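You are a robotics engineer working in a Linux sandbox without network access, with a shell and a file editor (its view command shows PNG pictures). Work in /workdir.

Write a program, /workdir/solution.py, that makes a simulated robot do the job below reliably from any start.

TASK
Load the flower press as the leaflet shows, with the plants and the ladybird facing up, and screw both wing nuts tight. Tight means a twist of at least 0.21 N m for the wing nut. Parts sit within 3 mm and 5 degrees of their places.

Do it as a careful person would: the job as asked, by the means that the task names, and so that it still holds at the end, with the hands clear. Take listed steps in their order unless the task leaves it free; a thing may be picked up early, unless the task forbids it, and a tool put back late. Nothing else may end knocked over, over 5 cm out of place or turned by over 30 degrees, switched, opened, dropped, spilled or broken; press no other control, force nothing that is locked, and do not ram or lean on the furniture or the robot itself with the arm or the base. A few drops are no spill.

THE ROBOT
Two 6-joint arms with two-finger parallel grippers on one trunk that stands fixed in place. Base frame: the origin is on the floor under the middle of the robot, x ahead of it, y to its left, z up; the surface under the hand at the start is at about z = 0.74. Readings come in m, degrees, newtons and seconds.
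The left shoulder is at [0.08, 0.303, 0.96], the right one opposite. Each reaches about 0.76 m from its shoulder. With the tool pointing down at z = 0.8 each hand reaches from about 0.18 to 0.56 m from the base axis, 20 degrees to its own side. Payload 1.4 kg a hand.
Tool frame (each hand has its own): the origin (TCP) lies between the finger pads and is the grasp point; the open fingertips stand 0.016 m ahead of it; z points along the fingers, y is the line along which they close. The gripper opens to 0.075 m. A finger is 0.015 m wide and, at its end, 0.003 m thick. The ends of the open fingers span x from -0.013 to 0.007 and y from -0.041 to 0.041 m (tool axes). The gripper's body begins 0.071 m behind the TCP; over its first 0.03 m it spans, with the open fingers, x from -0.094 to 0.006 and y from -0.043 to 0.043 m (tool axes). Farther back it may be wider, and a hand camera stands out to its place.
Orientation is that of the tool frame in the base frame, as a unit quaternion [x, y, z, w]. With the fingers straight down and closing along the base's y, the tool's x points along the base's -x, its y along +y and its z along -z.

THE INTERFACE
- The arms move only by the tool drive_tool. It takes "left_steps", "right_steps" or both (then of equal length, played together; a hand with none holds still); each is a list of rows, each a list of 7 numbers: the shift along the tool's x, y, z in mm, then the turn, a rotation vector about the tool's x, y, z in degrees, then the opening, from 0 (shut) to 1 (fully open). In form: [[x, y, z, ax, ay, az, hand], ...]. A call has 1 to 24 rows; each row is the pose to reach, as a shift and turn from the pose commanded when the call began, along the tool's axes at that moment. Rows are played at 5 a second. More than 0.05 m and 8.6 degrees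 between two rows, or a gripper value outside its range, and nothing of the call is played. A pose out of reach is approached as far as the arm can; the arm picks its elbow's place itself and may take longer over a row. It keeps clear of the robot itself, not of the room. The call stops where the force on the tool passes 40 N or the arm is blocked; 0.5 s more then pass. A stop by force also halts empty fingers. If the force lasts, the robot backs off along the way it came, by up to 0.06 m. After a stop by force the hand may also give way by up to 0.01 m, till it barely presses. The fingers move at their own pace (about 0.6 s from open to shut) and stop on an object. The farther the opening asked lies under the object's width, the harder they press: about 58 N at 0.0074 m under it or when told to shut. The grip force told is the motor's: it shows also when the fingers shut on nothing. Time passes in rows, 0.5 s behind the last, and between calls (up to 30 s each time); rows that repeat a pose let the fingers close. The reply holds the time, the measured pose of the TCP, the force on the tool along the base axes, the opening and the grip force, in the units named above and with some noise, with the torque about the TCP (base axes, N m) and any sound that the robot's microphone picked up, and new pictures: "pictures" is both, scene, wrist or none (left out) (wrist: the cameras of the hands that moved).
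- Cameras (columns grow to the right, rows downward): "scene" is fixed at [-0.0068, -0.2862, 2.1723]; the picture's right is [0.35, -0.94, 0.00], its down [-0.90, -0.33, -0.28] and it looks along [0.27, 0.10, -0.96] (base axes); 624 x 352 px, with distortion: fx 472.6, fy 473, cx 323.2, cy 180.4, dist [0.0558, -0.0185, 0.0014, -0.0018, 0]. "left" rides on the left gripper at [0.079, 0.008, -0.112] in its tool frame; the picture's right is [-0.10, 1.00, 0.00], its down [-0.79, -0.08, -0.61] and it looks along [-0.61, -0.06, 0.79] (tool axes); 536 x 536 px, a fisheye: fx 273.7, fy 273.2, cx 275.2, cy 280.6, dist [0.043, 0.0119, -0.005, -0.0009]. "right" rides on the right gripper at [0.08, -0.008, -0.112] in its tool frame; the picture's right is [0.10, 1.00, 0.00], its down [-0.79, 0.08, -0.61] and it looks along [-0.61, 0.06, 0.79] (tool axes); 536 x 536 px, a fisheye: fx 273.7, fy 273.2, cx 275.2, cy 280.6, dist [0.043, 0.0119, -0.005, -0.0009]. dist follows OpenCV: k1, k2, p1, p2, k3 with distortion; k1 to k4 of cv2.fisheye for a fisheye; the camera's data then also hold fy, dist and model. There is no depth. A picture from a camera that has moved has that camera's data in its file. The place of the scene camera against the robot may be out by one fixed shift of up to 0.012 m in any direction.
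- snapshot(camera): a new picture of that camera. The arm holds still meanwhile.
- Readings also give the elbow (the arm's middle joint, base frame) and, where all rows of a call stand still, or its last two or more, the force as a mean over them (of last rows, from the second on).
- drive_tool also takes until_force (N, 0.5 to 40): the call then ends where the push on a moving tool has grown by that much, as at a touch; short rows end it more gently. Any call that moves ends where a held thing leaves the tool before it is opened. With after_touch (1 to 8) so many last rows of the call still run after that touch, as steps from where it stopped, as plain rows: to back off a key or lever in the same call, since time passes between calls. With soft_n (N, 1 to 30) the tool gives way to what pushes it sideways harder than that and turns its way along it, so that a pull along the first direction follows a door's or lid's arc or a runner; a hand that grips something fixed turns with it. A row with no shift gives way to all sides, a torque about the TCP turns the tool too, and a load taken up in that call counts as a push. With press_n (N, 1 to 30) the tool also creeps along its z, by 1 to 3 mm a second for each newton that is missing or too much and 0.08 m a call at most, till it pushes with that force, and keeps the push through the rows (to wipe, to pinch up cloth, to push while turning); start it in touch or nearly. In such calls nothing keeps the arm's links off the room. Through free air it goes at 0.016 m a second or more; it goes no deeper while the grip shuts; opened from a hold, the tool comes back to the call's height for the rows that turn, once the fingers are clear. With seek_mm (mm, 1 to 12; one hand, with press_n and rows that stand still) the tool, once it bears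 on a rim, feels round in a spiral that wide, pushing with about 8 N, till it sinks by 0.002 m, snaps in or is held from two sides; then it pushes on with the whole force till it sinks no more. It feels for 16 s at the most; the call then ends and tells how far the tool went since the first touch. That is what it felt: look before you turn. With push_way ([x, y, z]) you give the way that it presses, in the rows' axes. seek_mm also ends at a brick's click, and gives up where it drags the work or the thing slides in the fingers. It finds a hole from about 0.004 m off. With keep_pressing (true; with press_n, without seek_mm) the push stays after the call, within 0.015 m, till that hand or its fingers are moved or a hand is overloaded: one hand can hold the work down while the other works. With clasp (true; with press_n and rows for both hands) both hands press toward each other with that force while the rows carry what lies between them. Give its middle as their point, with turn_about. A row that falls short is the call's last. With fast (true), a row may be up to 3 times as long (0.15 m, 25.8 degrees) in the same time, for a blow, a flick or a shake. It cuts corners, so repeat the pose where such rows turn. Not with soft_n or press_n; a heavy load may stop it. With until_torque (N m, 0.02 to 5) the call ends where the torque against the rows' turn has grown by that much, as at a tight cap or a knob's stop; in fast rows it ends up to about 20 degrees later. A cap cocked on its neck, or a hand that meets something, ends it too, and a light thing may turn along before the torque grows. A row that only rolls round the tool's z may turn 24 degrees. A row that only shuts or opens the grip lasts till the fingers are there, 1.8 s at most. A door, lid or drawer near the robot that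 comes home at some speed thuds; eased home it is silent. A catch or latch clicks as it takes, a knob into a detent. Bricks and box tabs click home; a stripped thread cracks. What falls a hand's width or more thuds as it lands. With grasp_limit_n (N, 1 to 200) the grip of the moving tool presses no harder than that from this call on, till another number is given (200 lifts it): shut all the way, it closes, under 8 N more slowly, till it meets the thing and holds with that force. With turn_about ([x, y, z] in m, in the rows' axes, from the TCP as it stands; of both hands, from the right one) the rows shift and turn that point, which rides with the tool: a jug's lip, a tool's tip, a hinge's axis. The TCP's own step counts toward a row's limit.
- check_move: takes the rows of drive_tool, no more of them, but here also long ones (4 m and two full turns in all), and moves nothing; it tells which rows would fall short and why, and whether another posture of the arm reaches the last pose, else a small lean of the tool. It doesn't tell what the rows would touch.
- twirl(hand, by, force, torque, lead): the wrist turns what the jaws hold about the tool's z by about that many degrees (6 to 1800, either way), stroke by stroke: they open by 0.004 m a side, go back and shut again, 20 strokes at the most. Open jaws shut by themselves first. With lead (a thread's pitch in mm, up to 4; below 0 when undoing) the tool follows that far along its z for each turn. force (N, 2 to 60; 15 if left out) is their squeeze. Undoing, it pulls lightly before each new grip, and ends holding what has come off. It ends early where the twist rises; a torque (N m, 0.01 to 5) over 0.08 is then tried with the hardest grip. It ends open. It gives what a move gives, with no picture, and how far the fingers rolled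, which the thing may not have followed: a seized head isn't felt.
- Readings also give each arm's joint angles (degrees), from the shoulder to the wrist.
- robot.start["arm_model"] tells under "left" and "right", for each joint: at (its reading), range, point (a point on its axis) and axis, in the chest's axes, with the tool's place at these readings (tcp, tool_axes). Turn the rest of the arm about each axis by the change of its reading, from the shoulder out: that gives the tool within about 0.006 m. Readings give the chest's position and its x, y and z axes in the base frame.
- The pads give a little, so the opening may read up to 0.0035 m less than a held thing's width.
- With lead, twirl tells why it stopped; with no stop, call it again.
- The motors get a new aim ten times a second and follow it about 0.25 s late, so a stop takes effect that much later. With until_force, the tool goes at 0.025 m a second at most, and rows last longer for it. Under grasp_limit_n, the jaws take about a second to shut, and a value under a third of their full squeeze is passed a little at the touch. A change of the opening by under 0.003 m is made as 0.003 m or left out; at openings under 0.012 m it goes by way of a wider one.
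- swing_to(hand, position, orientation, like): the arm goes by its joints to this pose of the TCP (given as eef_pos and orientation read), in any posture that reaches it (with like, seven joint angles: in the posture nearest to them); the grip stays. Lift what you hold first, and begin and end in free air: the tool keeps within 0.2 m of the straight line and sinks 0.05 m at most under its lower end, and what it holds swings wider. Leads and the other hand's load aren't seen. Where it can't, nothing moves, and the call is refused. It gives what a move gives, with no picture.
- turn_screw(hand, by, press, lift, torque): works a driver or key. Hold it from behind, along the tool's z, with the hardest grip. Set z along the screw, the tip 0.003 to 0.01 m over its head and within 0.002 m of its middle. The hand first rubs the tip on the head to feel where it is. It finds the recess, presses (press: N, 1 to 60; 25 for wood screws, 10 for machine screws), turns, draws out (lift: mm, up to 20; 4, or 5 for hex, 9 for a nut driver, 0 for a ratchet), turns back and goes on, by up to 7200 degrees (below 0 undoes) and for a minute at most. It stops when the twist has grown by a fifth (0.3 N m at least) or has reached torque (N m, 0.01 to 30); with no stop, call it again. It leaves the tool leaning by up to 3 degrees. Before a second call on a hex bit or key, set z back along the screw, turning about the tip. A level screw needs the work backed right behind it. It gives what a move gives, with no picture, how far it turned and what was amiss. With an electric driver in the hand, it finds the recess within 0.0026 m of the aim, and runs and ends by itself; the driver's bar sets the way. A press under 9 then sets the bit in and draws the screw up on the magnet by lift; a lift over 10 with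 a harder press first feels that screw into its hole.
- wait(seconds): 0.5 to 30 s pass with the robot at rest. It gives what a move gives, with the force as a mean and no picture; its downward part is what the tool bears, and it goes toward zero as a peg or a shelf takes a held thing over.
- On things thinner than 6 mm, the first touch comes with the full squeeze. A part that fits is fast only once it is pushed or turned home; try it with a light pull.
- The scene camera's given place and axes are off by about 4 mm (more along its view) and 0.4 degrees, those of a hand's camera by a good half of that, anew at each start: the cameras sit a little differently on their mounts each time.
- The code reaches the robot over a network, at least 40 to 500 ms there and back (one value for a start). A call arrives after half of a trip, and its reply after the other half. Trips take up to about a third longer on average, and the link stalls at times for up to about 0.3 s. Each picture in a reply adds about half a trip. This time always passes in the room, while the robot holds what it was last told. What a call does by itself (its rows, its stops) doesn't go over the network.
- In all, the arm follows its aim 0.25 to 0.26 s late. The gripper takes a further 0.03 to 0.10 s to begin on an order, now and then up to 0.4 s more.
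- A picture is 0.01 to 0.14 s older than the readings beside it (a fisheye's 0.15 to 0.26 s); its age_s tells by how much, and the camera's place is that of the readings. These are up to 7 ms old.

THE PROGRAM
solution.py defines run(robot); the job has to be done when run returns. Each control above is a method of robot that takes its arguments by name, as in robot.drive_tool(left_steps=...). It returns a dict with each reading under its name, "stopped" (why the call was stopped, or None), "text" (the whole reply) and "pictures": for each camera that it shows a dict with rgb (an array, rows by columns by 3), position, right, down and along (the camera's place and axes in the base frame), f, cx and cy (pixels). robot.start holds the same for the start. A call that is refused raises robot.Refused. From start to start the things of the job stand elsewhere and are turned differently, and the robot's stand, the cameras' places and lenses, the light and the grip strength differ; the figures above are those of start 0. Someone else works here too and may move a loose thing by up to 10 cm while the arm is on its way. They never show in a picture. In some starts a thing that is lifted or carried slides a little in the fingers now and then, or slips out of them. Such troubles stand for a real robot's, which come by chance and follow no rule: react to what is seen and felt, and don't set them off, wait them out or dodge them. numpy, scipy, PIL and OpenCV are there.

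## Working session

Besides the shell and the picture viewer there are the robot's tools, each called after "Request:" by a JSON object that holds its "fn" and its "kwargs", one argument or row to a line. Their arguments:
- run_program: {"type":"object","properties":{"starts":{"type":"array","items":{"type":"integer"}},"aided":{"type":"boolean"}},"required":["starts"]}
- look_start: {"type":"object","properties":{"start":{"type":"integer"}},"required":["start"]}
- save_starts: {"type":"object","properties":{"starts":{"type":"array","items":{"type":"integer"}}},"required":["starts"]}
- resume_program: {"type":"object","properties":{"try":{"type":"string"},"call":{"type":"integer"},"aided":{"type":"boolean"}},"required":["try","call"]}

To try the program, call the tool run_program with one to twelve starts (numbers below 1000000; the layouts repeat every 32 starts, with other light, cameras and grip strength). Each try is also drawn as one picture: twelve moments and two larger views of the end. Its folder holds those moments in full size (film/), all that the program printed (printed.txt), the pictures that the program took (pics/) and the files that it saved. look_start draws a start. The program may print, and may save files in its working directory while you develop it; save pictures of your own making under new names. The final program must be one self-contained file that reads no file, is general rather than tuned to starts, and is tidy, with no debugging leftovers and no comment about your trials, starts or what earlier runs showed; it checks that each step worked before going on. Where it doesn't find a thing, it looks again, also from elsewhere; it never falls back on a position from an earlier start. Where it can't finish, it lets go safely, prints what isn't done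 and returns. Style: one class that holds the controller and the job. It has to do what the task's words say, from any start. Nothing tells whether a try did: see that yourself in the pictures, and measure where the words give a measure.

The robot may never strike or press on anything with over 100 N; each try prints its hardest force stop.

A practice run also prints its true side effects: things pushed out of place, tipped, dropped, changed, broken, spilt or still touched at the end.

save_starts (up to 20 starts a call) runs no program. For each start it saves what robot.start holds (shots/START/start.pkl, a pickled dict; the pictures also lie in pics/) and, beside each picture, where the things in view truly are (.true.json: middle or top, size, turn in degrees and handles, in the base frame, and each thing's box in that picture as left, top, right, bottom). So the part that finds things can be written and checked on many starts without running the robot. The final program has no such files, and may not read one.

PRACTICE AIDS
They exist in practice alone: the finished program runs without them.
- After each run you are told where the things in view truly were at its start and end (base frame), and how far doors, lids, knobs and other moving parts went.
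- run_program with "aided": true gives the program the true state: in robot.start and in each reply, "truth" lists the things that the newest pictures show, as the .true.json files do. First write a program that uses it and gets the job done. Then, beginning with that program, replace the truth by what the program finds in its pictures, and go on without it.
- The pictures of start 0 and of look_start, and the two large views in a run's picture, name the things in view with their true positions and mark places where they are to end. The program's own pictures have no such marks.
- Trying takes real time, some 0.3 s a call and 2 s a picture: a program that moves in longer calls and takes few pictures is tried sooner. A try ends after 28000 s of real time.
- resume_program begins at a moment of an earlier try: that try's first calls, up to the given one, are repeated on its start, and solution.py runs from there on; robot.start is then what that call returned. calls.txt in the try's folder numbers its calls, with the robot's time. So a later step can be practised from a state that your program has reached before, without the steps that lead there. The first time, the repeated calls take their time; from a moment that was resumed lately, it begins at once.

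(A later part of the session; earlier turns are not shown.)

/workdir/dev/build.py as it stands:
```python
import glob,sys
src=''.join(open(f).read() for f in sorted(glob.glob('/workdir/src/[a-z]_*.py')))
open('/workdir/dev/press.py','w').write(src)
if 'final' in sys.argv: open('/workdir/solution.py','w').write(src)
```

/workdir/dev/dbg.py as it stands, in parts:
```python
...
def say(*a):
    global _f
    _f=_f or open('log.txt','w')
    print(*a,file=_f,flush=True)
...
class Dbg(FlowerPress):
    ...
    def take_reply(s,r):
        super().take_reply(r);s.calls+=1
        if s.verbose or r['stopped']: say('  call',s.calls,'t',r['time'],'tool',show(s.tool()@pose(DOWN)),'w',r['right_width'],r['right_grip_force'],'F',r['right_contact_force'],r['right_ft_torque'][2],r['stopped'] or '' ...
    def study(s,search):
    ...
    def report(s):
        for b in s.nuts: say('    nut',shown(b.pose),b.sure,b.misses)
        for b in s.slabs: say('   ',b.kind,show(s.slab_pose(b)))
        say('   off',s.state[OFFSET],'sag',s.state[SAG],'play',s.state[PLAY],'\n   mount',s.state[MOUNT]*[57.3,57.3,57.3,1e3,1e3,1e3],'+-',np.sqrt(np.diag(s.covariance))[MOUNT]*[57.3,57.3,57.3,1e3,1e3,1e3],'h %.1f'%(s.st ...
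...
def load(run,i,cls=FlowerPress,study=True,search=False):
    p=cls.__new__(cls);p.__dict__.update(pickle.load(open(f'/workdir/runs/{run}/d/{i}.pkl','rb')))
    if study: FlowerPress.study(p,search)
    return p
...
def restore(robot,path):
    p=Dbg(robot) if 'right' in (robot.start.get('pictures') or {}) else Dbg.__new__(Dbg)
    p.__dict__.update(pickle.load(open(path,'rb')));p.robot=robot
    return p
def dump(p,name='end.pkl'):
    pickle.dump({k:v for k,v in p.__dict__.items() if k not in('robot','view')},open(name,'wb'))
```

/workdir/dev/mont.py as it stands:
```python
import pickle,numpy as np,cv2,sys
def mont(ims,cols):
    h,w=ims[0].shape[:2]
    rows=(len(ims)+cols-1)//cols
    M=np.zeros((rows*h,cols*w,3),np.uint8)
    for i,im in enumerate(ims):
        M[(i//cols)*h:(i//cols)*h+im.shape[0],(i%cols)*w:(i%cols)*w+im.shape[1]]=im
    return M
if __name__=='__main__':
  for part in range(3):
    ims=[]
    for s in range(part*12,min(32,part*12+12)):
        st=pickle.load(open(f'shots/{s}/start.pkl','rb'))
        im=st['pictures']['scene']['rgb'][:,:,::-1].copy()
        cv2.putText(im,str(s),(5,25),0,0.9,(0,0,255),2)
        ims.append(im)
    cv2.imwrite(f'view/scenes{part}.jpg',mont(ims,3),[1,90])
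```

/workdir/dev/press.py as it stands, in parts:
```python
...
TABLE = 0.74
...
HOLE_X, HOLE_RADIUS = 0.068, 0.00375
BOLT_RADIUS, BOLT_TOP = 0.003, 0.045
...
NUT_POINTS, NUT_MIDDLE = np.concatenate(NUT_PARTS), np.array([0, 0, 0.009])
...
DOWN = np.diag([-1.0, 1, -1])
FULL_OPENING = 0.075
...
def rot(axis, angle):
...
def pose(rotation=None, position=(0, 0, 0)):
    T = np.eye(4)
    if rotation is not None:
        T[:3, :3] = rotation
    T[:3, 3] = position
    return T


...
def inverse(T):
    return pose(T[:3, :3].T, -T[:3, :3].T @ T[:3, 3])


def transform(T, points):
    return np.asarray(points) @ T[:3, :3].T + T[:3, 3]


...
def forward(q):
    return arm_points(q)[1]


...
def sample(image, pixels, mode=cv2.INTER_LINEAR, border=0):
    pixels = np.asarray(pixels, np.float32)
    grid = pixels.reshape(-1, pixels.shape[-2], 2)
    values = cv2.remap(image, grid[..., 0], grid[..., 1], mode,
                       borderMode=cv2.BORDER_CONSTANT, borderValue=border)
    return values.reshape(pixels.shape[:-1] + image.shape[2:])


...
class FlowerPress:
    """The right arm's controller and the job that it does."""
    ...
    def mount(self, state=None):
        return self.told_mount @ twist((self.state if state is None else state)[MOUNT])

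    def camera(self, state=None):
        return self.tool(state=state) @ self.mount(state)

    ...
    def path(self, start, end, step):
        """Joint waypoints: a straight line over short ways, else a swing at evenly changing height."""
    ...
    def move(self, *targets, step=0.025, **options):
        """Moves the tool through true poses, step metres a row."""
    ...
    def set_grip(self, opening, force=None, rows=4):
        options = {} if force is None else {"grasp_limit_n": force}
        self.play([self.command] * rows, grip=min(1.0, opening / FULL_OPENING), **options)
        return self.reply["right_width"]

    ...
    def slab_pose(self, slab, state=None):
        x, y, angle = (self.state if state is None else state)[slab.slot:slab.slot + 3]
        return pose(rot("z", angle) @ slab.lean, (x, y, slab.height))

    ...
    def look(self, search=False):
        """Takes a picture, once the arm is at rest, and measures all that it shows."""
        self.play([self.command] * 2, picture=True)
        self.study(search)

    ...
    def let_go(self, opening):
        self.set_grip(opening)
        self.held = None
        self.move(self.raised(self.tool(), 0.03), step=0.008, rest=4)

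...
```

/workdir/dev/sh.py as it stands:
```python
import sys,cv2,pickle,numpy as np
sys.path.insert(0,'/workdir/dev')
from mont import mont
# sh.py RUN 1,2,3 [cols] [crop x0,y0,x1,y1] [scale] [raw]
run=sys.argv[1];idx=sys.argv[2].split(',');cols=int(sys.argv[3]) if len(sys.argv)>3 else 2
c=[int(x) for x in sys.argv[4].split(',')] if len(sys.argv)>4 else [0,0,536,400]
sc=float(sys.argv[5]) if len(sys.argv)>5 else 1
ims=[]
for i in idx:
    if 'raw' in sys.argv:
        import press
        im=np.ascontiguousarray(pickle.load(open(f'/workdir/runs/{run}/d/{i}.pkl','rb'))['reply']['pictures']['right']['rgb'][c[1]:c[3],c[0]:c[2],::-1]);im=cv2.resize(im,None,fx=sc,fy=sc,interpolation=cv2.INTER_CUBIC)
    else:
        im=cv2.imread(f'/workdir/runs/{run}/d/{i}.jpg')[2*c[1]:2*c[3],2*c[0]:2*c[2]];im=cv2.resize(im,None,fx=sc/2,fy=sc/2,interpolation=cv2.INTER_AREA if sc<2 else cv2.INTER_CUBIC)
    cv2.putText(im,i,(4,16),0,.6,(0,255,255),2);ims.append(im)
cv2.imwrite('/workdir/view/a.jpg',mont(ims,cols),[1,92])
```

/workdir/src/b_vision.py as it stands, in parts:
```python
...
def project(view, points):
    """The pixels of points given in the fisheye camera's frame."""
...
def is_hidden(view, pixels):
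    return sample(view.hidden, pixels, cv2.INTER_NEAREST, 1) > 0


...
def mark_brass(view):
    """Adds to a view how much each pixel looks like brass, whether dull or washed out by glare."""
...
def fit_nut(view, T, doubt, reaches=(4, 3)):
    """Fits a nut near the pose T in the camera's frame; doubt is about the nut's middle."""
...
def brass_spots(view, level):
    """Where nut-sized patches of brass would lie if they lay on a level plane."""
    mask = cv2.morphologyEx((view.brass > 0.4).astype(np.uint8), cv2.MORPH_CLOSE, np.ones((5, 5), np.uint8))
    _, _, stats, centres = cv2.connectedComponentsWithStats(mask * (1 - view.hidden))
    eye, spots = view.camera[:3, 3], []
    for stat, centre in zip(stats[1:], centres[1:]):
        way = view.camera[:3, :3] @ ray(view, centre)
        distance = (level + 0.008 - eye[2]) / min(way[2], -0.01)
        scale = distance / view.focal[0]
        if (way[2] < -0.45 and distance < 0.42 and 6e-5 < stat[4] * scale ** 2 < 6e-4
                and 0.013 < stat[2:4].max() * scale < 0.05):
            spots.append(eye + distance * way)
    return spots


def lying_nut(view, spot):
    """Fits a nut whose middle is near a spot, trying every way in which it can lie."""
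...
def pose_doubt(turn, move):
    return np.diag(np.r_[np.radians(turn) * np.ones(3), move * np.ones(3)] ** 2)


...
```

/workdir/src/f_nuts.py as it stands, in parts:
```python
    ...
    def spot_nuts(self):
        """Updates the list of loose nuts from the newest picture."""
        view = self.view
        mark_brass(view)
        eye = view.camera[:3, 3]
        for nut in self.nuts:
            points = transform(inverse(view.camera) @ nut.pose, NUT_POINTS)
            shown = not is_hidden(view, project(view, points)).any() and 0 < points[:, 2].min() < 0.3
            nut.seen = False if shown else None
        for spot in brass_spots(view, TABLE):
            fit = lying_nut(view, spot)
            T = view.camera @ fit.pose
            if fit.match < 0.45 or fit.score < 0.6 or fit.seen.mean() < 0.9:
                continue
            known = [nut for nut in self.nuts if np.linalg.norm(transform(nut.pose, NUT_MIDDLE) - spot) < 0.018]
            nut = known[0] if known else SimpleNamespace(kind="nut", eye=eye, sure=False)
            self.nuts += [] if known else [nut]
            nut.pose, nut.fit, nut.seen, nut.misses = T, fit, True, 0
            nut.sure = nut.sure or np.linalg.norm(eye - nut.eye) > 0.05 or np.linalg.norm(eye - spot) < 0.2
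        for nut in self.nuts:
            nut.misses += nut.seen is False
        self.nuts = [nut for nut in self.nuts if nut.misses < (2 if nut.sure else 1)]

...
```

```bash
cd /workdir; python dev/sh.py 021_start0 50,51 2 0,0,536,536 1
```

```text
(no output)
```

View /workdir/view/a.jpg

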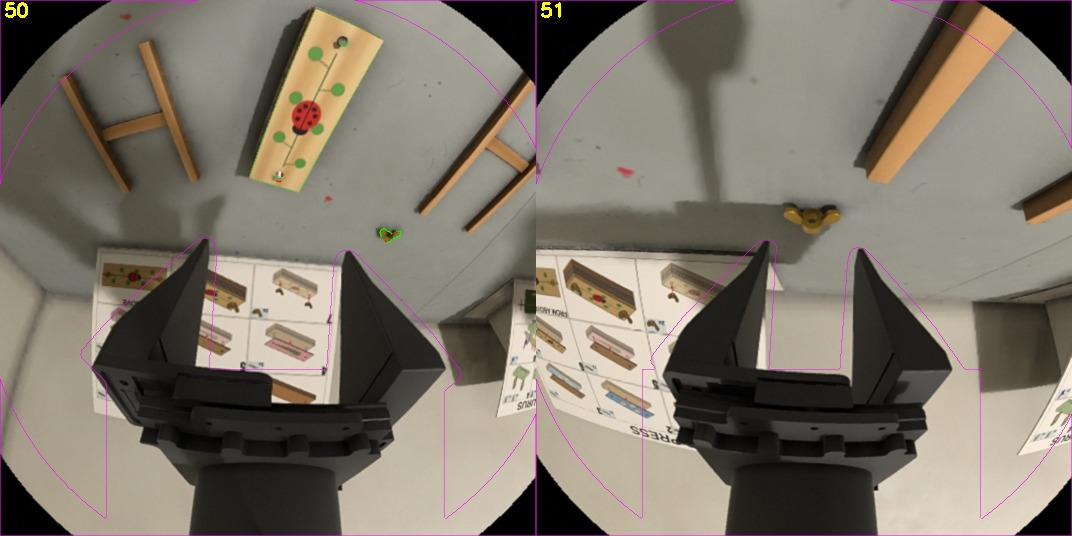

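```bash
cd /workdir; python - <<'E'
import re
s=open('src/f_nuts.py').read()
old=s[s.index("        view = self.view\n        mark_brass(view)"):s.index("            nut = known[0] if known")]
new='''        view = self.view
        eye = view.camera[:3, 3]
        for nut in self.nuts:
            T = inverse(view.camera) @ nut.pose
            points = transform(T, NUT_POINTS)
            shown = not is_hidden(view, project(view, points)).any() and 0 < points[:, 2].min() < 0.3
            nut.seen = False if shown else None
            if shown and points[:, 2].min() < 0.17:
                nut.fit = fit_nut(view, T, pose_doubt(4, 0.0015), (8, 5, 3))
                if nut.fit.match > 0.65 and nut.fit.score > 0.75:
                    nut.pose, nut.seen, nut.sure, nut.misses = view.camera @ nut.fit.pose, True, True, 0
        for spot in brass_spots(view, TABLE):
            known = [nut for nut in self.nuts if np.linalg.norm(transform(nut.pose, NUT_MIDDLE) - spot) < 0.018]
            if any(nut.seen for nut in known):
                continue
            fit = lying_nut(view, spot)
            T = view.camera @ fit.pose
            if fit.match < 0.45 or fit.score < 0.6 or fit.seen.mean() < 0.9:
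                continue
'''
s=s.replace(old,new)
open('src/f_nuts.py','w').write(s)
s=open('src/b_vision.py').read()
s=s.replace("if (way[2] < -0.45 and distance < 0.42 and","if (distance < (0.42 if way[2] < -0.45 else 0.18) and")
open('src/b_vision.py','w').write(s)
E
python dev/build.py; python - <<'E'
import sys;sys.path.insert(0,'/workdir/dev')
from dbg import *
for i in (50,51,53):
    p=load('021_start0',i,study=False);print([shown(n.pose) for n in p.nuts]);FlowerPress.study(p,True)
    print(i,[(shown(n.pose),n.seen,round(n.fit.match,2),round(n.fit.score,2)) for n in p.nuts])
E
```

```text
['(607.6 -138.3 746.3 | h-94.4 tilt 89.4 roll 5.2)', '(317.4 -601.5 746.4 | h1.4 tilt 90.4 roll -20.7)']
50 [('(605.4 -136.4 746.6 | h-94.3 tilt 89.3 roll 4.5)', True, np.float64(0.65), np.float64(0.86)), ('(317.4 -601.5 746.4 | h1.4 tilt 90.4 roll -20.7)', None, np.float64(0.73), np.float64(0.89))]
['(605.2 -136.6 746.7 | h-95.0 tilt 89.1 roll 4.7)', '(317.4 -601.5 746.4 | h1.4 tilt 90.4 roll -20.7)']
51 [('(605.3 -136.4 744.1 | h-91.7 tilt 91.1 roll 0.5)', True, np.float64(0.82), np.float64(0.92)), ('(317.4 -601.5 746.4 | h1.4 tilt 90.4 roll -20.7)', None, np.float64(0.73), np.float64(0.89))]
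['(605.7 -135.4 745.7 | h-92.7 tilt 89.2 roll 4.8)', '(317.4 -601.5 746.4 | h1.4 tilt 90.4 roll -20.7)']
53 [('(605.6 -135.6 743.7 | h-91.2 tilt 91.0 roll -0.1)', True, np.float64(0.8), np.float64(0.94)), ('(317.4 -601.5 746.4 | h1.4 tilt 90.4 roll -20.7)', None, np.float64(0.73), np.float64(0.89))]
```

Request:
{"fn": "resume_program", "kwargs": {
  "try": "018_start0",
  "call": 193
}}

```text
start 0: the program ran to its end; ended at 601 s after 55 calls; force stops 0; side effects: none; picture: runs/022_start0/film.png
truly, at the start (base frame, m): flower press base middle [0.423, -0.284, 0.762], turned 166.0 degrees; daisy blotter middle [0.424, -0.038, 0.753], turned -100.0 degrees; corrugated card middle [0.411, -0.466, 0.754], turned -79.0 degrees; fern blotter middle [0.5, -0.449, 0.753], turned -79.0 degrees; corrugated card middle [0.335, -0.022, 0.754], turned -100.0 degrees; ladybird board middle [0.512, -0.054, 0.756], turned -100.0 degrees; wing nut middle [0.588, -0.135, 0.747], turned -91.0 degrees; wing nut middle [0.302, -0.557, 0.747], turned -14.0 degrees; stubby screwdriver middle [0.283, 0.271, 0.792], turned 86.0 degrees; cross screw middle [0.283, 0.33, 0.752], turned 110.0 degrees; cross screw middle [0.283, 0.37, 0.752], turned 90.0 degrees; fittings stand middle [0.283, 0.379, 0.758], turned -90.0 degrees; name plate middle [0.283, 0.475, 0.762], turned -90.0 degrees; dinosaur stand middle [0.414, 0.42, 0.748], turned -90.0 degrees; orange rib middle [0.428, 0.185, 0.793], turned 0.0 degrees; tail spike piece middle [0.382, 0.185, 0.768], turned 0.0 degrees
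truly, at the end (base frame, m): flower press base middle [0.424, -0.283, 0.762], turned 166.0 degrees; daisy blotter middle [0.423, -0.283, 0.755], turned 165.0 degrees; corrugated card middle [0.425, -0.283, 0.759], turned 165.0 degrees; fern blotter middle [0.424, -0.283, 0.762], turned 166.0 degrees; corrugated card middle [0.423, -0.283, 0.766], turned 166.0 degrees; ladybird board middle [0.424, -0.283, 0.772], turned 166.0 degrees; wing nut middle [0.338, -0.235, 0.746], turned -147.0 degrees; wing nut middle [0.311, -0.608, 0.746], turned 5.0 degrees; stubby screwdriver middle [0.283, 0.271, 0.792], turned 86.0 degrees; cross screw middle [0.283, 0.33, 0.752], turned 110.0 degrees; cross screw middle [0.283, 0.37, 0.752], turned 90.0 degrees; fittings stand middle [0.283, 0.379, 0.758], turned -90.0 degrees; name plate middle [0.283, 0.475, 0.762], turned -90.0 degrees; dinosaur stand middle [0.414, 0.42, 0.748], turned -90.0 degrees; drying rest middle [0.455, -0.458, 0.746], turned -79.0 degrees; drying rest middle [0.423, -0.038, 0.746], turned -100.0 degrees
['daisy', 'card', 'fern', 'card', 'ladybird'] 248 64
```

```bash
cd /workdir; cut -c1-210 runs/022_start0/log.txt | sed -n '8,140p'
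```

```text
  call 199 t 490.1 tool (421.8 -473.1 914.6 | h-57.77 rx0.06 ry-10.37) w 0.0745 0.0 F [-2.7, 2.0, -0.5] 0.06  
PIC 49 call 199 base:None nut:True(0.97,77)
  call 200 t 494.8 tool (446.4 -302.5 923.3 | h-0.31 rx-0.14 ry-20.10) w 0.0745 0.0 F [4.0, -0.6, 1.8] -0.03  
  call 201 t 496.1 tool (446.4 -302.5 923.3 | h-0.31 rx-0.14 ry-20.10) w 0.0745 0.2 F [5.1, -1.2, 0.3] -0.06  
PIC 50 call 201 base:True(1.00,1) nut:True(0.85,65)
> pick_nut 201 nut 0 -40
  call 202 t 500.5 tool (580.3 -132.2 779.2 | h-8.79 rx0.54 ry-39.93) w 0.0475 0.0 F [1.4, 0.4, 0.5] 0.04  
  call 203 t 501.8 tool (580.4 -132.2 779.3 | h-8.80 rx0.55 ry-39.95) w 0.0475 0.1 F [0.8, 0.1, 1.6] 0.04  
PIC 51 call 203 base:None nut:True(0.98,82)
  call 204 t 504.5 tool (580.6 -131.8 759.1 | h-2.18 rx0.24 ry-40.14) w 0.0475 0.1 F [0.3, -0.2, 1.5] -0.08  
  call 205 t 506.2 tool (580.1 -136.2 756.0 | h-2.79 rx0.40 ry-40.53) w 0.0475 0.0 F [2.0, 0.0, 0.6] -0.02  
  call 206 t 508.2 tool (581.8 -136.0 754.3 | h-2.79 rx0.31 ry-40.52) w 0.0475 0.1 F [-5.4, -1.3, 2.9] -0.02  
  call 207 t 510.3 tool (583.8 -135.4 754.2 | h-2.77 rx0.25 ry-40.62) w 0.0475 0.0 F [-5.0, -2.0, 1.8] 0.04  
  call 208 t 511.6 tool (583.9 -135.1 754.6 | h-2.88 rx0.36 ry-40.66) w 0.0475 0.0 F [-0.9, 0.3, 0.2] 0.01  
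  call 209 t 514.3 tool (583.8 -134.9 754.6 | h-2.88 rx0.37 ry-40.66) w 0.0316 34.5 F [0.3, 0.1, 0.0] -0.01  
  call 210 t 516.5 tool (584.2 -134.7 771.2 | h-2.86 rx0.33 ry-40.55) w 0.0316 34.3 F [0.4, 0.1, -2.7] 0.02  
  call 211 t 517.8 tool (584.2 -134.7 771.2 | h-2.86 rx0.33 ry-40.55) w 0.0316 34.2 F [0.3, -0.3, -2.3] 0.03  
   in tool (11.2 0.7 -22.4 | h-88.4 tilt 51.0 roll -0.9) world (607.3 -135.0 761.5 | h-90.8 tilt 91.5 roll 0.0)
PIC 52 call 211 base:None nut:True(0.84,58)
< pick_nut 211 True
> put_nut_down 211 
  call 212 t 523.7 tool (363.9 -151.6 813.9 | h71.70 rx-11.03 ry28.42) w 0.0316 34.4 F [-0.9, -0.8, 1.0] -0.01  
  call 213 t 526.6 tool (340.4 -159.5 784.5 | h91.22 rx0.18 ry39.59) w 0.0316 34.3 F [0.4, -0.2, 1.4] -0.05  
  call 214 t 527.9 tool (340.4 -159.5 784.5 | h91.22 rx0.18 ry39.59) w 0.0316 34.3 F [1.9, 0.0, 1.6] -0.04  
   in tool (9.6 0.7 -25.8 | h-88.1 tilt 28.5 roll -0.2) world (338.3 -170.5 759.3 | h2.3 tilt 11.5 roll -1.8)
PIC 53 call 214 base:True(0.99,8) nut:True(0.85,70)
  call 215 t 530.2 tool (341.4 -157.3 773.0 | h91.07 rx0.09 ry39.57) w 0.0316 33.4 F [-2.1, -3.0, 2.2] -0.05  
  call 216 t 532.3 tool (341.6 -157.5 769.7 | h91.25 rx0.05 ry39.36) w 0.0316 34.0 F [1.8, 0.5, 4.0] -0.16  
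  call 217 t 534.1 tool (341.8 -157.4 770.0 | h91.15 rx-0.15 ry39.47) w 0.0316 34.8 F [3.0, 1.2, 5.7] -0.18  
  call 218 t 535.4 tool (341.9 -157.2 770.1 | h91.19 rx-0.11 ry39.43) w 0.0316 33.6 F [0.1, 0.1, 0.9] 0.03  
  call 219 t 537.2 tool (341.7 -157.0 770.2 | h91.15 rx-0.15 ry39.43) w 0.0475 0.2 F [0.3, -0.4, 0.0] 0.02  
  call 220 t 539.7 tool (342.4 -156.4 799.3 | h91.15 rx-0.29 ry39.27) w 0.0475 0.0 F [1.5, 2.8, -2.6] 0.01  
< put_nut_down 220 None
  call 221 t 540.9 tool (342.4 -156.4 799.3 | h91.15 rx-0.29 ry39.27) w 0.0475 0.0 F [2.0, 3.7, -2.4] 0.0  
PIC 54 call 221 base:True(0.98,2) nut:True(0.91,73)
> pick_nut 221 nut 0 0
  call 222 t 545.1 tool (341.8 -168.4 784.8 | h92.08 rx-0.08 ry0.29) w 0.0475 0.1 F [-0.2, 1.2, 1.3] -0.03  
  call 223 t 546.5 tool (341.8 -168.4 784.8 | h92.08 rx-0.08 ry0.29) w 0.0475 0.1 F [-0.2, 0.7, 1.0] -0.02  
PIC 55 call 223 base:None nut:True(0.96,78)
  call 224 t 549.1 tool (342.7 -167.8 765.5 | h92.04 rx-0.37 ry0.08) w 0.0475 0.2 F [0.2, 1.1, 2.3] -0.02  
  call 225 t 551.2 tool (342.4 -168.0 760.7 | h92.08 rx-0.43 ry0.05) w 0.0475 0.0 F [-0.4, 0.3, 1.8] 0.0  
  call 226 t 553.9 tool (341.7 -168.0 759.8 | h92.35 rx-0.15 ry0.03) w 0.0319 34.2 F [-0.5, 1.6, 1.8] -0.06  
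  call 227 t 556.1 tool (341.9 -167.8 781.4 | h92.37 rx-0.39 ry-0.09) w 0.0319 34.6 F [-0.3, 0.6, -1.9] 0.01  
  call 228 t 557.3 tool (341.9 -167.8 781.4 | h92.37 rx-0.39 ry-0.09) w 0.0319 34.8 F [-0.1, 0.1, -1.2] 0.03  
   in tool (6.2 0.4 -22.2 | h-89.7 tilt 0.4 roll -0.3) world (341.4 -161.5 759.1 | h2.7 tilt 0.2 roll 0.0)
PIC 56 call 228 base:None nut:True(1.00,70)
< pick_nut 228 True
bolt [ 365.60 -266.74  785.00] [ 13.50  22.87 119.60  40.95  91.39 -74.95]
  call 229 t 560.7 tool (367.6 -273.4 824.4 | h90.77 rx-0.31 ry-0.06) w 0.0319 34.7 F [1.1, 1.4, -1.7] 0.0  
  call 230 t 562.1 tool (367.6 -273.4 824.4 | h90.77 rx-0.31 ry-0.06) w 0.0319 34.7 F [2.7, 0.6, -1.3] -0.03  
   in tool (6.6 0.4 -22.8 | h-89.6 tilt 0.9 roll -0.4) world (366.6 -266.6 800.8 | h1.3 tilt 0.8 roll -0.3)
PIC 57 call 230 base:True(0.94,3) nut:True(1.00,75)
  call 231 t 564.0 tool (366.4 -273.6 819.6 | h91.24 rx0.01 ry0.06) w 0.0319 34.4 F [-0.8, 0.8, 1.7] 0.0  
  call 232 t 565.3 tool (366.4 -273.7 819.6 | h91.22 rx0.00 ry0.03) w 0.0319 34.4 F [-0.8, 1.0, 1.0] 0.02  
   in tool (6.8 0.4 -23.2 | h-89.5 tilt 1.0 roll -0.4) world (366.0 -266.7 796.2 | h1.8 tilt 1.0 roll -0.4)
PIC 58 call 232 base:True(0.87,3) nut:True(1.00,75)
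  call 233 t 567.6 tool (365.9 -273.7 810.9 | h90.75 rx0.02 ry0.07) w 0.0319 34.2 F [-0.2, 0.3, 1.9] 0.06  
  call 234 t 569.0 tool (366.0 -273.7 811.0 | h90.75 rx0.02 ry0.07) w 0.0319 34.4 F [-0.4, -0.8, 2.2] 0.03  
   in tool (6.9 0.3 -23.4 | h-89.3 tilt 0.9 roll -0.1) world (365.9 -266.5 787.5 | h1.5 tilt 1.0 roll -0.1)
PIC 59 call 234 base:True(0.96,5) nut:True(1.00,75)
  call 235 t 571.1 tool (365.7 -273.8 809.5 | h91.16 rx0.02 ry0.03) w 0.0319 34.6 F [-0.7, 1.0, 2.2] -0.04  
nut-bolt [-0.10  0.06  1.06]
  call 236 t 573.1 tool (366.4 -273.7 807.3 | h91.11 rx0.04 ry0.07) w 0.0319 34.2 F [-1.4, 0.3, 1.6] -0.03  
nut-bolt [ 0.55  0.11 -1.20]
  call 237 t 575.1 tool (365.2 -273.9 805.1 | h91.06 rx0.18 ry0.05) w 0.0319 35.0 F [0.4, -0.5, 1.6] 0.03  
nut-bolt [-0.73 -0.08 -3.38]
  call 238 t 576.9 tool (366.0 -273.8 803.1 | h91.05 rx0.13 ry0.05) w 0.0319 34.3 F [-0.5, 0.7, 2.0] 0.0  
nut-bolt [ 0.16  0.01 -5.31]
  call 239 t 578.2 tool (366.0 -273.8 803.1 | h91.05 rx0.13 ry0.05) w 0.0319 34.3 F [0.1, 0.1, 2.4] 0.02  
   in tool (6.2 0.3 -22.6 | h-90.5 tilt 1.8 roll 0.5) world (365.2 -267.4 780.3 | h0.6 tilt 1.8 roll 0.3)
PIC 60 call 239 base:True(0.97,2) nut:True(0.97,76)
nut-bolt [-0.19 -0.47 -4.71]
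time: 578.2
left_eef_pos: [0.3158, 0.3478, 0.9526]
left_orientation: [-0.005, 1.0, 0.004, -0.01]
left_contact_force: [0.4, -0.6, -0.3]
left_mean force: [0.19, -0.29, -0.08]
left_ft_torque: [0.0, 0.0, 0.02]
left_width: 0.0751
left_grip_force: 0.3
left_joint angles: [-8.8, 8.2, 0.0, 102.3, 70.6, 90.6, -8.2]
left_elbow: [0.1169, 0.3089, 1.221]
right_eef_pos: [0.3563, -0.2778, 0.8035]
right_orientation: [-0.697, 0.716, 0.005, -0.033]
right_contact_force: [0.1, 0.1, 2.4]
right_mean force: [-0.43, 0.41, 1.77]
right_ft_torque: [-0.01, 0.06, 0.02]
right_width: 0.0319
right_grip_force: 34.3
right_joint angles: [13.4, 23.4, 0.0, 120.0, 40.1, 91.5, -75.1]
right_elbow: [0.181, -0.271, 1.202]
right joints allow a turn about the tool's z of: [200.0, -40.0]
chest position: [0.0002, 0.0, 0.96]
chest axes: [[1.0, 0.0, 0.0], [0.0, 1.0, 0.0], [0.0, 0.0, 1.0]]
  call 240 t 582.4 tool (360.4 -270.0 805.6 | h31.09 rx-0.15 ry-0.13) w 0.0319 34.7 F [-3.9, 0.5, 1.4] 0.05  
nut-bolt [ 0.24  0.35 -1.96]
  call 241 t 583.6 tool (360.4 -270.0 805.6 | h31.09 rx-0.15 ry-0.13) w 0.0319 34.5 F [-3.7, -0.1, 0.5] 0.05  
   in tool (6.0 0.3 -22.2 | h-90.8 tilt 1.7 roll 0.8) world (365.1 -266.5 783.2 | h-59.6 tilt 1.7 roll 0.9)
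PIC 61 call 241 base:True(0.76,1) nut:True(0.93,85)
  call 242 t 587.8 tool (360.9 -264.1 804.2 | h-29.08 rx0.07 ry-0.12) w 0.0319 34.8 F [3.1, 1.5, -2.1] 0.04  
nut-bolt [ 0.88  0.23 -2.97]
  call 243 t 589.0 tool (360.9 -264.1 804.2 | h-29.08 rx0.07 ry-0.12) w 0.0319 33.5 F [3.5, 0.4, -0.6] 0.02  
   in tool (6.4 0.2 -22.7 | h-89.3 tilt 0.9 roll -0.5) world (366.4 -267.0 781.3 | h-118.4 tilt 0.9 roll -0.5)
PIC 62 call 243 base:True(1.00,0) nut:True(0.95,86)
  call 244 t 593.2 tool (366.4 -260.4 805.9 | h-88.80 rx0.24 ry-0.07) w 0.0319 34.4 F [3.7, 0.3, -2.4] -0.01  
nut-bolt [ 1.50  0.14 -1.81]
  call 245 t 594.7 tool (366.5 -260.4 805.9 | h-88.80 rx0.25 ry-0.07) w 0.0319 34.6 F [3.7, 0.5, -1.7] 0.06  
   in tool (5.9 0.3 -22.1 | h-88.9 tilt 1.5 roll -0.7) world (366.0 -265.9 782.9 | h-177.7 tilt 1.5 roll -0.7)
PIC 63 call 245 base:True(1.00,5) nut:True(0.98,85)
  call 246 t 596.8 tool (365.6 -260.0 805.0 | h-88.84 rx-0.00 ry0.01) w 0.0437 0.1 F [3.6, 1.6, -1.3] -0.01  
  call 247 t 599.2 tool (365.6 -259.8 836.3 | h-88.83 rx0.17 ry0.02) w 0.0437 0.0 F [0.4, 0.5, -2.4] -0.01  
  call 248 t 600.5 tool (365.6 -259.8 836.3 | h-88.84 rx0.17 ry0.02) w 0.0437 0.0 F [-0.6, 0.0, -2.4] -0.02  
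PIC 64 call 248 base:True(0.96,3)
    nut (317.1 -601.8 746.3 | h3.1 tilt 90.1 roll -20.3) False 0
    base (431.1 -284.1 740.0 | h-14.65 rx0.00 ry-0.00)
   off [-0.55 -0.96  1.18 -3.09 -1.51 -2.99] sag [ 0.00  0.12 -0.03  0.60  0.82  0.00] play [-0.15 -0.03 -0.02 -0.03 -0.08 -0.01] 
   mount [-0.22 -0.17 -0.08 -0.78  0.12  1.28] +- [ 0.08  0.17  0.22  0.63  0.62  0.81] h -1.0 lag [-0.25 -1.32 -0.76 -0.61 -0.58 -0.46] [ 0.31  0.99  0.60  0.36  0.81  0.55]
```

```bash
cd /workdir; python dev/sh.py 022_start0 57,58,59,60,61,62,63,64 4 205,150,345,290 2.6 raw
```

```text
(no output)
```

View /workdir/view/a.jpg

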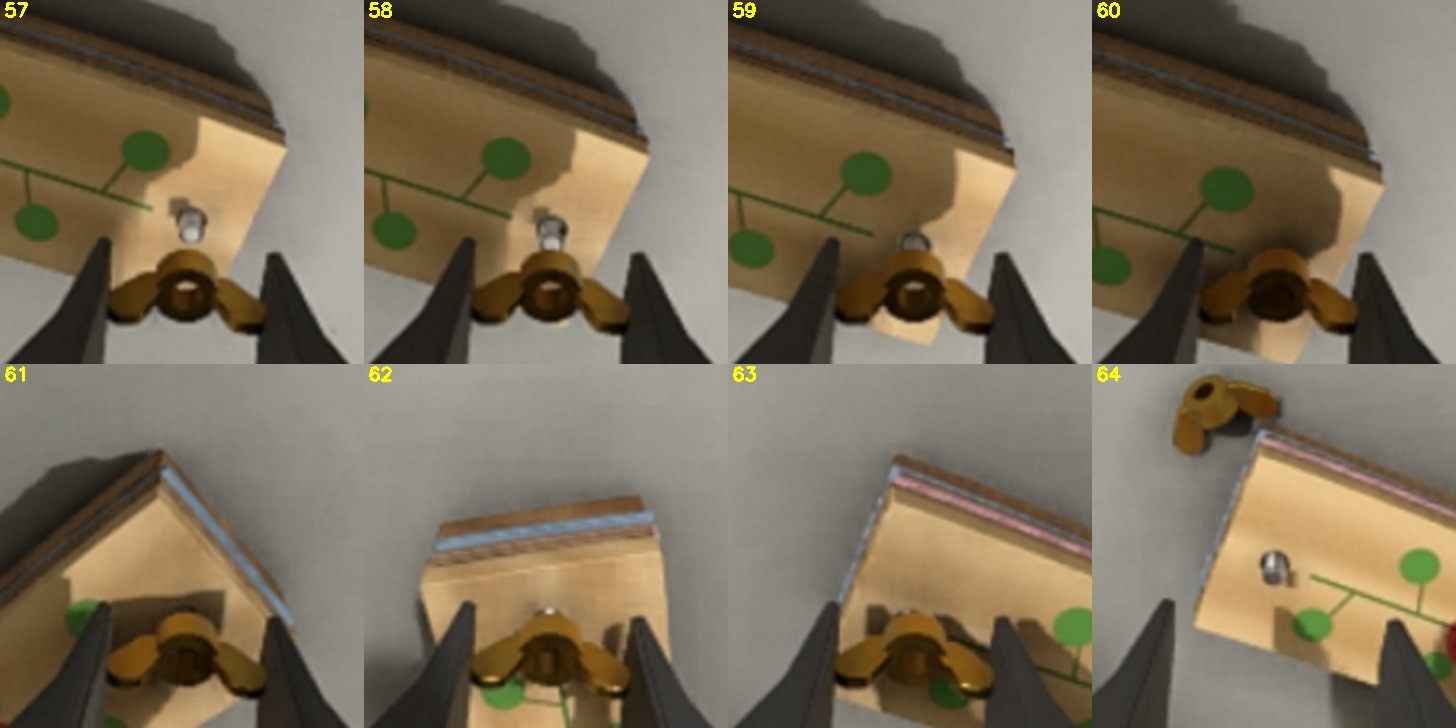

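```bash
cd /workdir; cat > solution.py <<'E'
import sys;sys.path.insert(0,'/workdir/dev')
from dbg import *
import traceback,time
def run(robot):
    p=restore(robot,'/workdir/runs/022_start0/mid.pkl')
    p.verbose=True
    try:
        nut=p.held
        def bolt(): return transform(p.slab_pose(p.base),[-HOLE_X,0,BOLT_TOP])
        def target(h,yaw):
            held=p.mount()@nut.in_camera
            R=rot('z',yaw)@DOWN
            return pose(R,bolt()+[0,0,h]-R@held[:3,3])
        def rep(): say('nut-bolt',((p.camera()@nut.in_camera)[:3,3]-bolt())*1e3,p.reply.get('right_mean force'))
        yaw=6+85
        for h in (.001,-.001,-.003,-.005,-.007,-.009,-.011):
            p.move(target(h,yaw),step=.001,learn=False);rep()
        p.look();rep()
        dump(p,'mid.pkl')
        r=robot.twirl(hand='right',by=180,force=30,lead=1.0);say(r['text']);p.take_reply(r);p.command=forward(p.joints);p.grip=r['right_width']/FULL_OPENING;rep()
        p.look()
        r=robot.twirl(hand='right',by=360,force=30,lead=1.0);say(r['text']);p.take_reply(r);p.command=forward(p.joints);p.grip=r['right_width']/FULL_OPENING;rep()
        p.look()
        p.let_go(.044);p.look()
    except Exception:
        say(traceback.format_exc());print(traceback.format_exc()[-300:])
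    p.report();dump(p);print(p.stack,p.calls,p.n)
E
```

```text
(no output)
```

Request:
{"fn": "resume_program", "kwargs": {
  "try": "022_start0",
  "call": 234
}}

```text
start 0: the program ran to its end; ended at 620 s after 15 calls; force stops 0; side effects: none; picture: runs/023_start0/film.png
truly, at the start (base frame, m): flower press base middle [0.423, -0.284, 0.762], turned 166.0 degrees; daisy blotter middle [0.424, -0.038, 0.753], turned -100.0 degrees; corrugated card middle [0.411, -0.466, 0.754], turned -79.0 degrees; fern blotter middle [0.5, -0.449, 0.753], turned -79.0 degrees; corrugated card middle [0.335, -0.022, 0.754], turned -100.0 degrees; ladybird board middle [0.512, -0.054, 0.756], turned -100.0 degrees; wing nut middle [0.588, -0.135, 0.747], turned -91.0 degrees; wing nut middle [0.302, -0.557, 0.747], turned -14.0 degrees; stubby screwdriver middle [0.283, 0.271, 0.792], turned 86.0 degrees; cross screw middle [0.283, 0.33, 0.752], turned 110.0 degrees; cross screw middle [0.283, 0.37, 0.752], turned 90.0 degrees; fittings stand middle [0.283, 0.379, 0.758], turned -90.0 degrees; name plate middle [0.283, 0.475, 0.762], turned -90.0 degrees; dinosaur stand middle [0.414, 0.42, 0.748], turned -90.0 degrees; orange rib middle [0.428, 0.185, 0.793], turned 0.0 degrees; tail spike piece middle [0.382, 0.185, 0.768], turned 0.0 degrees
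truly, at the end (base frame, m): flower press base middle [0.402, -0.279, 0.762], turned 166.0 degrees; daisy blotter middle [0.402, -0.279, 0.755], turned 165.0 degrees; corrugated card middle [0.403, -0.279, 0.759], turned 166.0 degrees; fern blotter middle [0.403, -0.278, 0.762], turned 166.0 degrees; corrugated card middle [0.403, -0.279, 0.766], turned 166.0 degrees; ladybird board middle [0.403, -0.279, 0.772], turned 166.0 degrees; wing nut middle [0.297, -0.259, 0.746], turned -22.0 degrees; wing nut middle [0.311, -0.608, 0.746], turned 5.0 degrees; stubby screwdriver middle [0.283, 0.271, 0.792], turned 86.0 degrees; cross screw middle [0.283, 0.33, 0.752], turned 110.0 degrees; cross screw middle [0.283, 0.37, 0.752], turned 90.0 degrees; fittings stand middle [0.283, 0.379, 0.758], turned -90.0 degrees; name plate middle [0.283, 0.475, 0.762], turned -90.0 degrees; drying rest middle [0.455, -0.458, 0.746], turned -79.0 degrees; dinosaur stand middle [0.414, 0.42, 0.748], turned -90.0 degrees; drying rest middle [0.423, -0.038, 0.746], turned -100.0 degrees
['daisy', 'card', 'fern', 'card', 'ladybird'] 249 63
```

```bash
cd /workdir; cut -c1-260 runs/023_start0/log.txt | grep -v "^left\|^chest"
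```

```text
  call 235 t 571.0 tool (365.9 -273.5 809.3 | h91.22 rx0.01 ry0.03) w 0.0319 34.6 F [0.0, 0.2, 1.2] 0.01  
nut-bolt [ 0.02  0.36  0.90] [-0.14, 0.68, 1.94]
  call 236 t 572.8 tool (366.0 -273.3 807.1 | h90.97 rx0.08 ry0.06) w 0.0319 34.2 F [-0.1, 1.7, 1.2] 0.03  
nut-bolt [ 0.15  0.49 -1.40] [-0.29, 0.28, 1.52]
  call 237 t 574.7 tool (364.5 -274.0 804.5 | h90.99 rx0.27 ry0.08) w 0.0319 34.0 F [-0.6, 0.6, 1.7] -0.05  
nut-bolt [-1.41 -0.19 -3.94] [-0.8, 0.38, 1.75]
  call 238 t 576.6 tool (365.7 -273.8 803.4 | h90.99 rx0.03 ry0.04) w 0.0319 34.9 F [-1.7, 0.0, 0.9] -0.02  
nut-bolt [-0.08  0.05 -5.00] [-1.13, 0.19, 1.63]
  call 239 t 578.6 tool (366.5 -273.3 802.8 | h91.00 rx-0.21 ry-0.04) w 0.0319 34.5 F [0.3, 0.8, 3.6] -0.02  
nut-bolt [ 0.73  0.53 -5.61] [0.27, 0.5, 3.31]
  call 240 t 580.8 tool (366.6 -273.6 802.8 | h90.99 rx-0.24 ry0.01) w 0.0319 34.4 F [0.0, -0.3, 6.5] 0.02  
nut-bolt [ 0.90  0.28 -5.62] [0.2, 0.72, 6.11]
  call 241 t 583.5 tool (366.6 -273.3 802.6 | h91.00 rx-0.27 ry-0.06) w 0.0319 34.3 F [-1.3, 0.1, 7.7] 0.04  
nut-bolt [ 0.89  0.57 -5.81] [-0.09, 0.79, 7.61]
  call 242 t 584.7 tool (366.6 -273.3 802.6 | h91.04 rx-0.27 ry-0.05) w 0.0319 34.5 F [0.4, 0.2, 7.1] -0.01  
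   in tool (6.8 0.4 -23.3 | h-90.1 tilt 0.9 roll 0.1) world (366.2 -266.5 779.3 | h0.9 tilt 0.9 roll 0.3)
PIC 60 call 242 base:False(0.60,-1) nut:True(0.95,76)
nut-bolt [ 0.85  0.46 -5.69] [0.19, 0.83, 7.69]
time: 593.3
right_eef_pos: [0.3543, -0.2654, 0.7962]
right_orientation: [0.712, 0.702, -0.028, -0.01]
right_contact_force: [0.0, -1.1, 1.3]
right_mean force: [0.05, 0.19, 2.35]
right_ft_torque: [0.08, 0.04, -0.02]
right_width: 0.0489
right_grip_force: 0.1
right_joint angles: [-1.0, 21.9, 0.0, 123.5, 37.7, 91.5, 89.9]
right_elbow: [0.1791, -0.302, 1.2051]
fingers rolled: 180.0
strokes: 2
  call 243 t 593.3 tool (361.0 -263.2 798.9 | h-88.26 rx0.23 ry-0.02) w 0.0489 0.1 F [0.0, -1.1, 1.3] -0.02  
nut-bolt [-3.72 -3.12 -9.41] [0.05, 0.19, 2.35]
  call 244 t 594.7 tool (361.0 -263.2 798.9 | h-88.26 rx0.23 ry-0.02) w 0.0489 0.1 F [-1.5, 0.2, 1.8] 0.03  
   in tool (6.8 0.3 -23.4 | h-90.1 tilt 0.9 roll 0.1) world (360.7 -269.7 774.9 | h-178.3 tilt 1.0 roll 0.1)
PIC 61 call 244 base:True(0.95,2) nut:False(0.28,2)
time: 611.5
right_eef_pos: [0.3618, -0.2649, 0.7969]
right_orientation: [0.789, 0.613, -0.031, -0.005]
right_contact_force: [1.3, -0.1, 0.8]
right_mean force: [1.21, -0.09, 1.0]
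right_ft_torque: [0.01, -0.01, -0.02]
right_width: 0.0
right_grip_force: 10.7
right_joint angles: [-0.5, 21.2, 0.0, 124.2, 37.7, 91.7, 103.9]
right_elbow: [0.1751, -0.301, 1.2058]
fingers rolled: 0.0
strokes: 0
stopped: the grip shut on nothing
  call 245 t 611.5 tool (368.0 -263.4 799.7 | h-102.05 rx0.14 ry-0.10) w 0.0 10.7 F [1.3, -0.1, 0.8] -0.02 the grip shut on nothing 
nut-bolt [ 1.63 -3.14 -8.63] [1.21, -0.09, 1.0]
  call 246 t 612.8 tool (368.1 -263.4 799.7 | h-102.05 rx0.14 ry-0.10) w 0.0 11.2 F [1.5, -0.2, 1.0] 0.01  
   in tool (6.7 0.5 -23.3 | h-90.1 tilt 0.9 roll 0.1) world (368.0 -270.0 776.1 | h167.9 tilt 0.9 roll -0.1)
PIC 62 call 246 base:True(1.00,11) nut:False(0.19,13)
  call 247 t 615.5 tool (371.5 -263.5 799.6 | h-102.20 rx0.75 ry0.09) w 0.0435 0.1 F [-1.4, 0.2, 1.6] -0.02  
  call 248 t 618.0 tool (369.7 -263.4 828.2 | h-102.18 rx0.45 ry-0.02) w 0.0435 0.0 F [-0.7, 0.6, -2.1] 0.01  
  call 249 t 619.2 tool (369.7 -263.4 828.2 | h-102.18 rx0.45 ry-0.02) w 0.0435 0.0 F [-0.3, -0.5, -1.7] 0.01  
PIC 63 call 249 base:False(0.65,-1)
    nut (317.1 -601.8 746.3 | h3.1 tilt 90.1 roll -20.3) False 0
    base (430.9 -284.2 740.0 | h-14.59 rx0.00 ry-0.00)
   off [-0.56 -0.97  1.15 -3.07 -1.52 -2.99] sag [ 0.00  0.12 -0.02  0.58  0.80  0.00] play [-0.15 -0.03 -0.02 -0.03 -0.09 -0.01] 
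   mount [-0.22 -0.17 -0.09 -0.67  0.06  1.12] +- [ 0.08  0.18  0.22  0.63  0.62  0.81] h -1.2 lag [-0.25 -1.42 -0.79 -0.61 -0.58 -0.46] [ 0.31  0.99  0.60  0.38  0.81  0.55]
```

```bash
cd /workdir; python dev/sh.py 023_start0 60,61,62,63 4 185,110,365,290 2.0 raw
```

```text
(no output)
```

View /workdir/view/a.jpg

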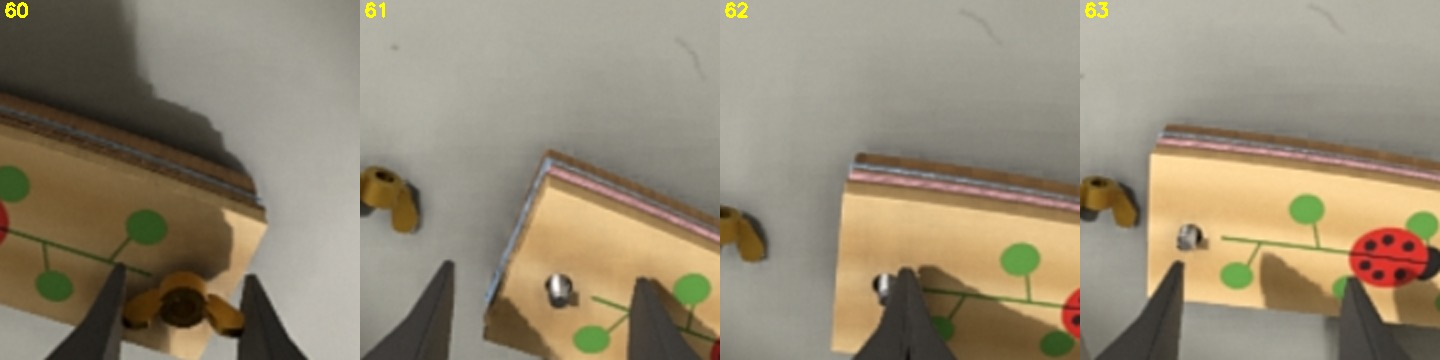

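```bash
cd /workdir; cat >> dev/dbg.py <<'E'
def left_to(robot,point,bearing,dist=.09,z=.805,up=1):
    zz=np.array([np.cos(np.radians(bearing)),np.sin(np.radians(bearing)),0.]);zz=zz*np.cos(.2)+[0,0,-np.sin(.2)]
    y=np.array([0,0,up*1.]);y-=zz*(y@zz);y/=np.linalg.norm(y);x=np.cross(y,zz)
    q=Rotation.from_matrix(np.array([x,y,zz]).T).as_quat();P=np.array([*point[:2],z])-dist*zz*[1,1,0]
    r=robot.swing_to(hand='left',position=[*map(float,P+[0,0,.06])],orientation=[*map(float,q)])
    return robot.swing_to(hand='left',position=[*map(float,P)],orientation=[*map(float,q)])
_k=[0]
def side(robot,point,tag=''):
    pic=robot.snapshot(camera='left')['pictures']['left'];_k[0]+=1
    C=pose(np.array([pic['right'],pic['down'],pic['along']]).T,pic['position'])
    v=SimpleNamespace(focal=np.array([pic['f'],pic['fy']]),centre=np.array([pic['cx'],pic['cy']]),dist=np.array(pic['dist']))
    d=np.array(point)-C[:3,3];d[2]=0;d/=np.linalg.norm(d);r=np.cross(d,[0,0,1])
    a,b=np.meshgrid(np.arange(-180,180)*2e-4,np.arange(180,-180,-1)*2e-4)
    P=np.array(point)+a[...,None]*r+b[...,None]*[0,0,1]
    im=sample(np.ascontiguousarray(pic['rgb'][:,:,::-1]),project(v,transform(inverse(C),P)),cv2.INTER_CUBIC)
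    cv2.putText(im,'%d %s'%(_k[0],tag),(4,16),0,.5,(0,255,255),1);cv2.imwrite('side%02d.png'%_k[0],im);cv2.imwrite('sidefull.png',pic['rgb'][:,:,::-1])
E
cat > dev/sides.py <<'E'
import sys,cv2,glob
sys.path.insert(0,'/workdir/dev')
from mont import mont
ims=[cv2.imread(f) for f in sorted(glob.glob(f'/workdir/runs/{sys.argv[1]}/side[0-9]*.png'))]
cv2.imwrite('/workdir/view/a.jpg',mont(ims,4),[1,92])
E
cat > solution.py <<'E'
import sys;sys.path.insert(0,'/workdir/dev')
from dbg import *
import traceback,time
def run(robot):
    p=restore(robot,'/workdir/runs/022_start0/mid.pkl')
    p.verbose=True
    try:
        nut=p.held
        def bolt(): return transform(p.slab_pose(p.base),[-HOLE_X,0,BOLT_TOP])
        def target(h,yaw):
            held=p.mount()@nut.in_camera
            R=rot('z',yaw)@DOWN
            return pose(R,bolt()+[0,0,h]-R@held[:3,3])
        def rep(): say('nut-bolt',((p.camera()@nut.in_camera)[:3,3]-bolt())*1e3,p.reply.get('right_mean force'))
        yaw=6+85
        B=bolt()-[.007,0,0]
        left_to(robot,B,-70,.10);side(robot,B,'+2.5')
        for h in (.001,-.001,-.003,-.005,-.007,-.009):
            p.move(target(h,yaw),step=.001,learn=False);rep()
            if h in(-.001,-.005,-.009): side(robot,B,str(h))
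        for k in range(3):
            p.move(*[target(-.009,yaw-60*k-a) for a in range(10,61,10)],learn=False);rep();side(robot,B,'turn')
        p.set_grip(.044);side(robot,B,'open')
        p.let_go(.044);p.look()
    except Exception:
        say(traceback.format_exc());print(traceback.format_exc()[-300:])
    p.report();dump(p);print(p.stack,p.calls,p.n)
E
```

```text
(no output)
```

Request:
{"fn": "resume_program", "kwargs": {
  "try": "022_start0",
  "call": 234
}}

```text
start 0: the program ran to its end; ended at 570 s after 1 calls; force stops 0; side effects: press nut is still touched; picture: runs/024_start0/film.png
truly, at the start (base frame, m): flower press base middle [0.423, -0.284, 0.762], turned 166.0 degrees; daisy blotter middle [0.424, -0.038, 0.753], turned -100.0 degrees; corrugated card middle [0.411, -0.466, 0.754], turned -79.0 degrees; fern blotter middle [0.5, -0.449, 0.753], turned -79.0 degrees; corrugated card middle [0.335, -0.022, 0.754], turned -100.0 degrees; ladybird board middle [0.512, -0.054, 0.756], turned -100.0 degrees; wing nut middle [0.588, -0.135, 0.747], turned -91.0 degrees; wing nut middle [0.302, -0.557, 0.747], turned -14.0 degrees; stubby screwdriver middle [0.283, 0.271, 0.792], turned 86.0 degrees; cross screw middle [0.283, 0.33, 0.752], turned 110.0 degrees; cross screw middle [0.283, 0.37, 0.752], turned 90.0 degrees; fittings stand middle [0.283, 0.379, 0.758], turned -90.0 degrees; name plate middle [0.283, 0.475, 0.762], turned -90.0 degrees; dinosaur stand middle [0.414, 0.42, 0.748], turned -90.0 degrees; orange rib middle [0.428, 0.185, 0.793], turned 0.0 degrees; tail spike piece middle [0.382, 0.185, 0.768], turned 0.0 degrees
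truly, at the end (base frame, m): flower press base middle [0.424, -0.283, 0.762], turned 166.0 degrees; daisy blotter middle [0.423, -0.283, 0.755], turned 165.0 degrees; corrugated card middle [0.425, -0.283, 0.759], turned 165.0 degrees; fern blotter middle [0.424, -0.283, 0.762], turned 166.0 degrees; corrugated card middle [0.423, -0.283, 0.766], turned 166.0 degrees; ladybird board middle [0.424, -0.283, 0.772], turned 166.0 degrees; wing nut middle [0.358, -0.269, 0.802], turned 1.0 degrees; wing nut middle [0.311, -0.608, 0.746], turned 5.0 degrees; stubby screwdriver middle [0.283, 0.271, 0.792], turned 86.0 degrees; cross screw middle [0.283, 0.33, 0.752], turned 110.0 degrees; cross screw middle [0.283, 0.37, 0.752], turned 90.0 degrees; fittings stand middle [0.283, 0.379, 0.758], turned -90.0 degrees; drying rest middle [0.455, -0.458, 0.746], turned -79.0 degrees; name plate middle [0.283, 0.475, 0.762], turned -90.0 degrees; dinosaur stand middle [0.414, 0.42, 0.748], turned -90.0 degrees; drying rest middle [0.423, -0.038, 0.746], turned -100.0 degrees
ition=[*map(float,P+[0,0,.06])],orientation=[*map(float,q)])
           ~~~~~~~~~~~~^^
Refused: it found no way there; nothing moved

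['daisy', 'card', 'fern', 'card', 'ladybird'] 234 59
```

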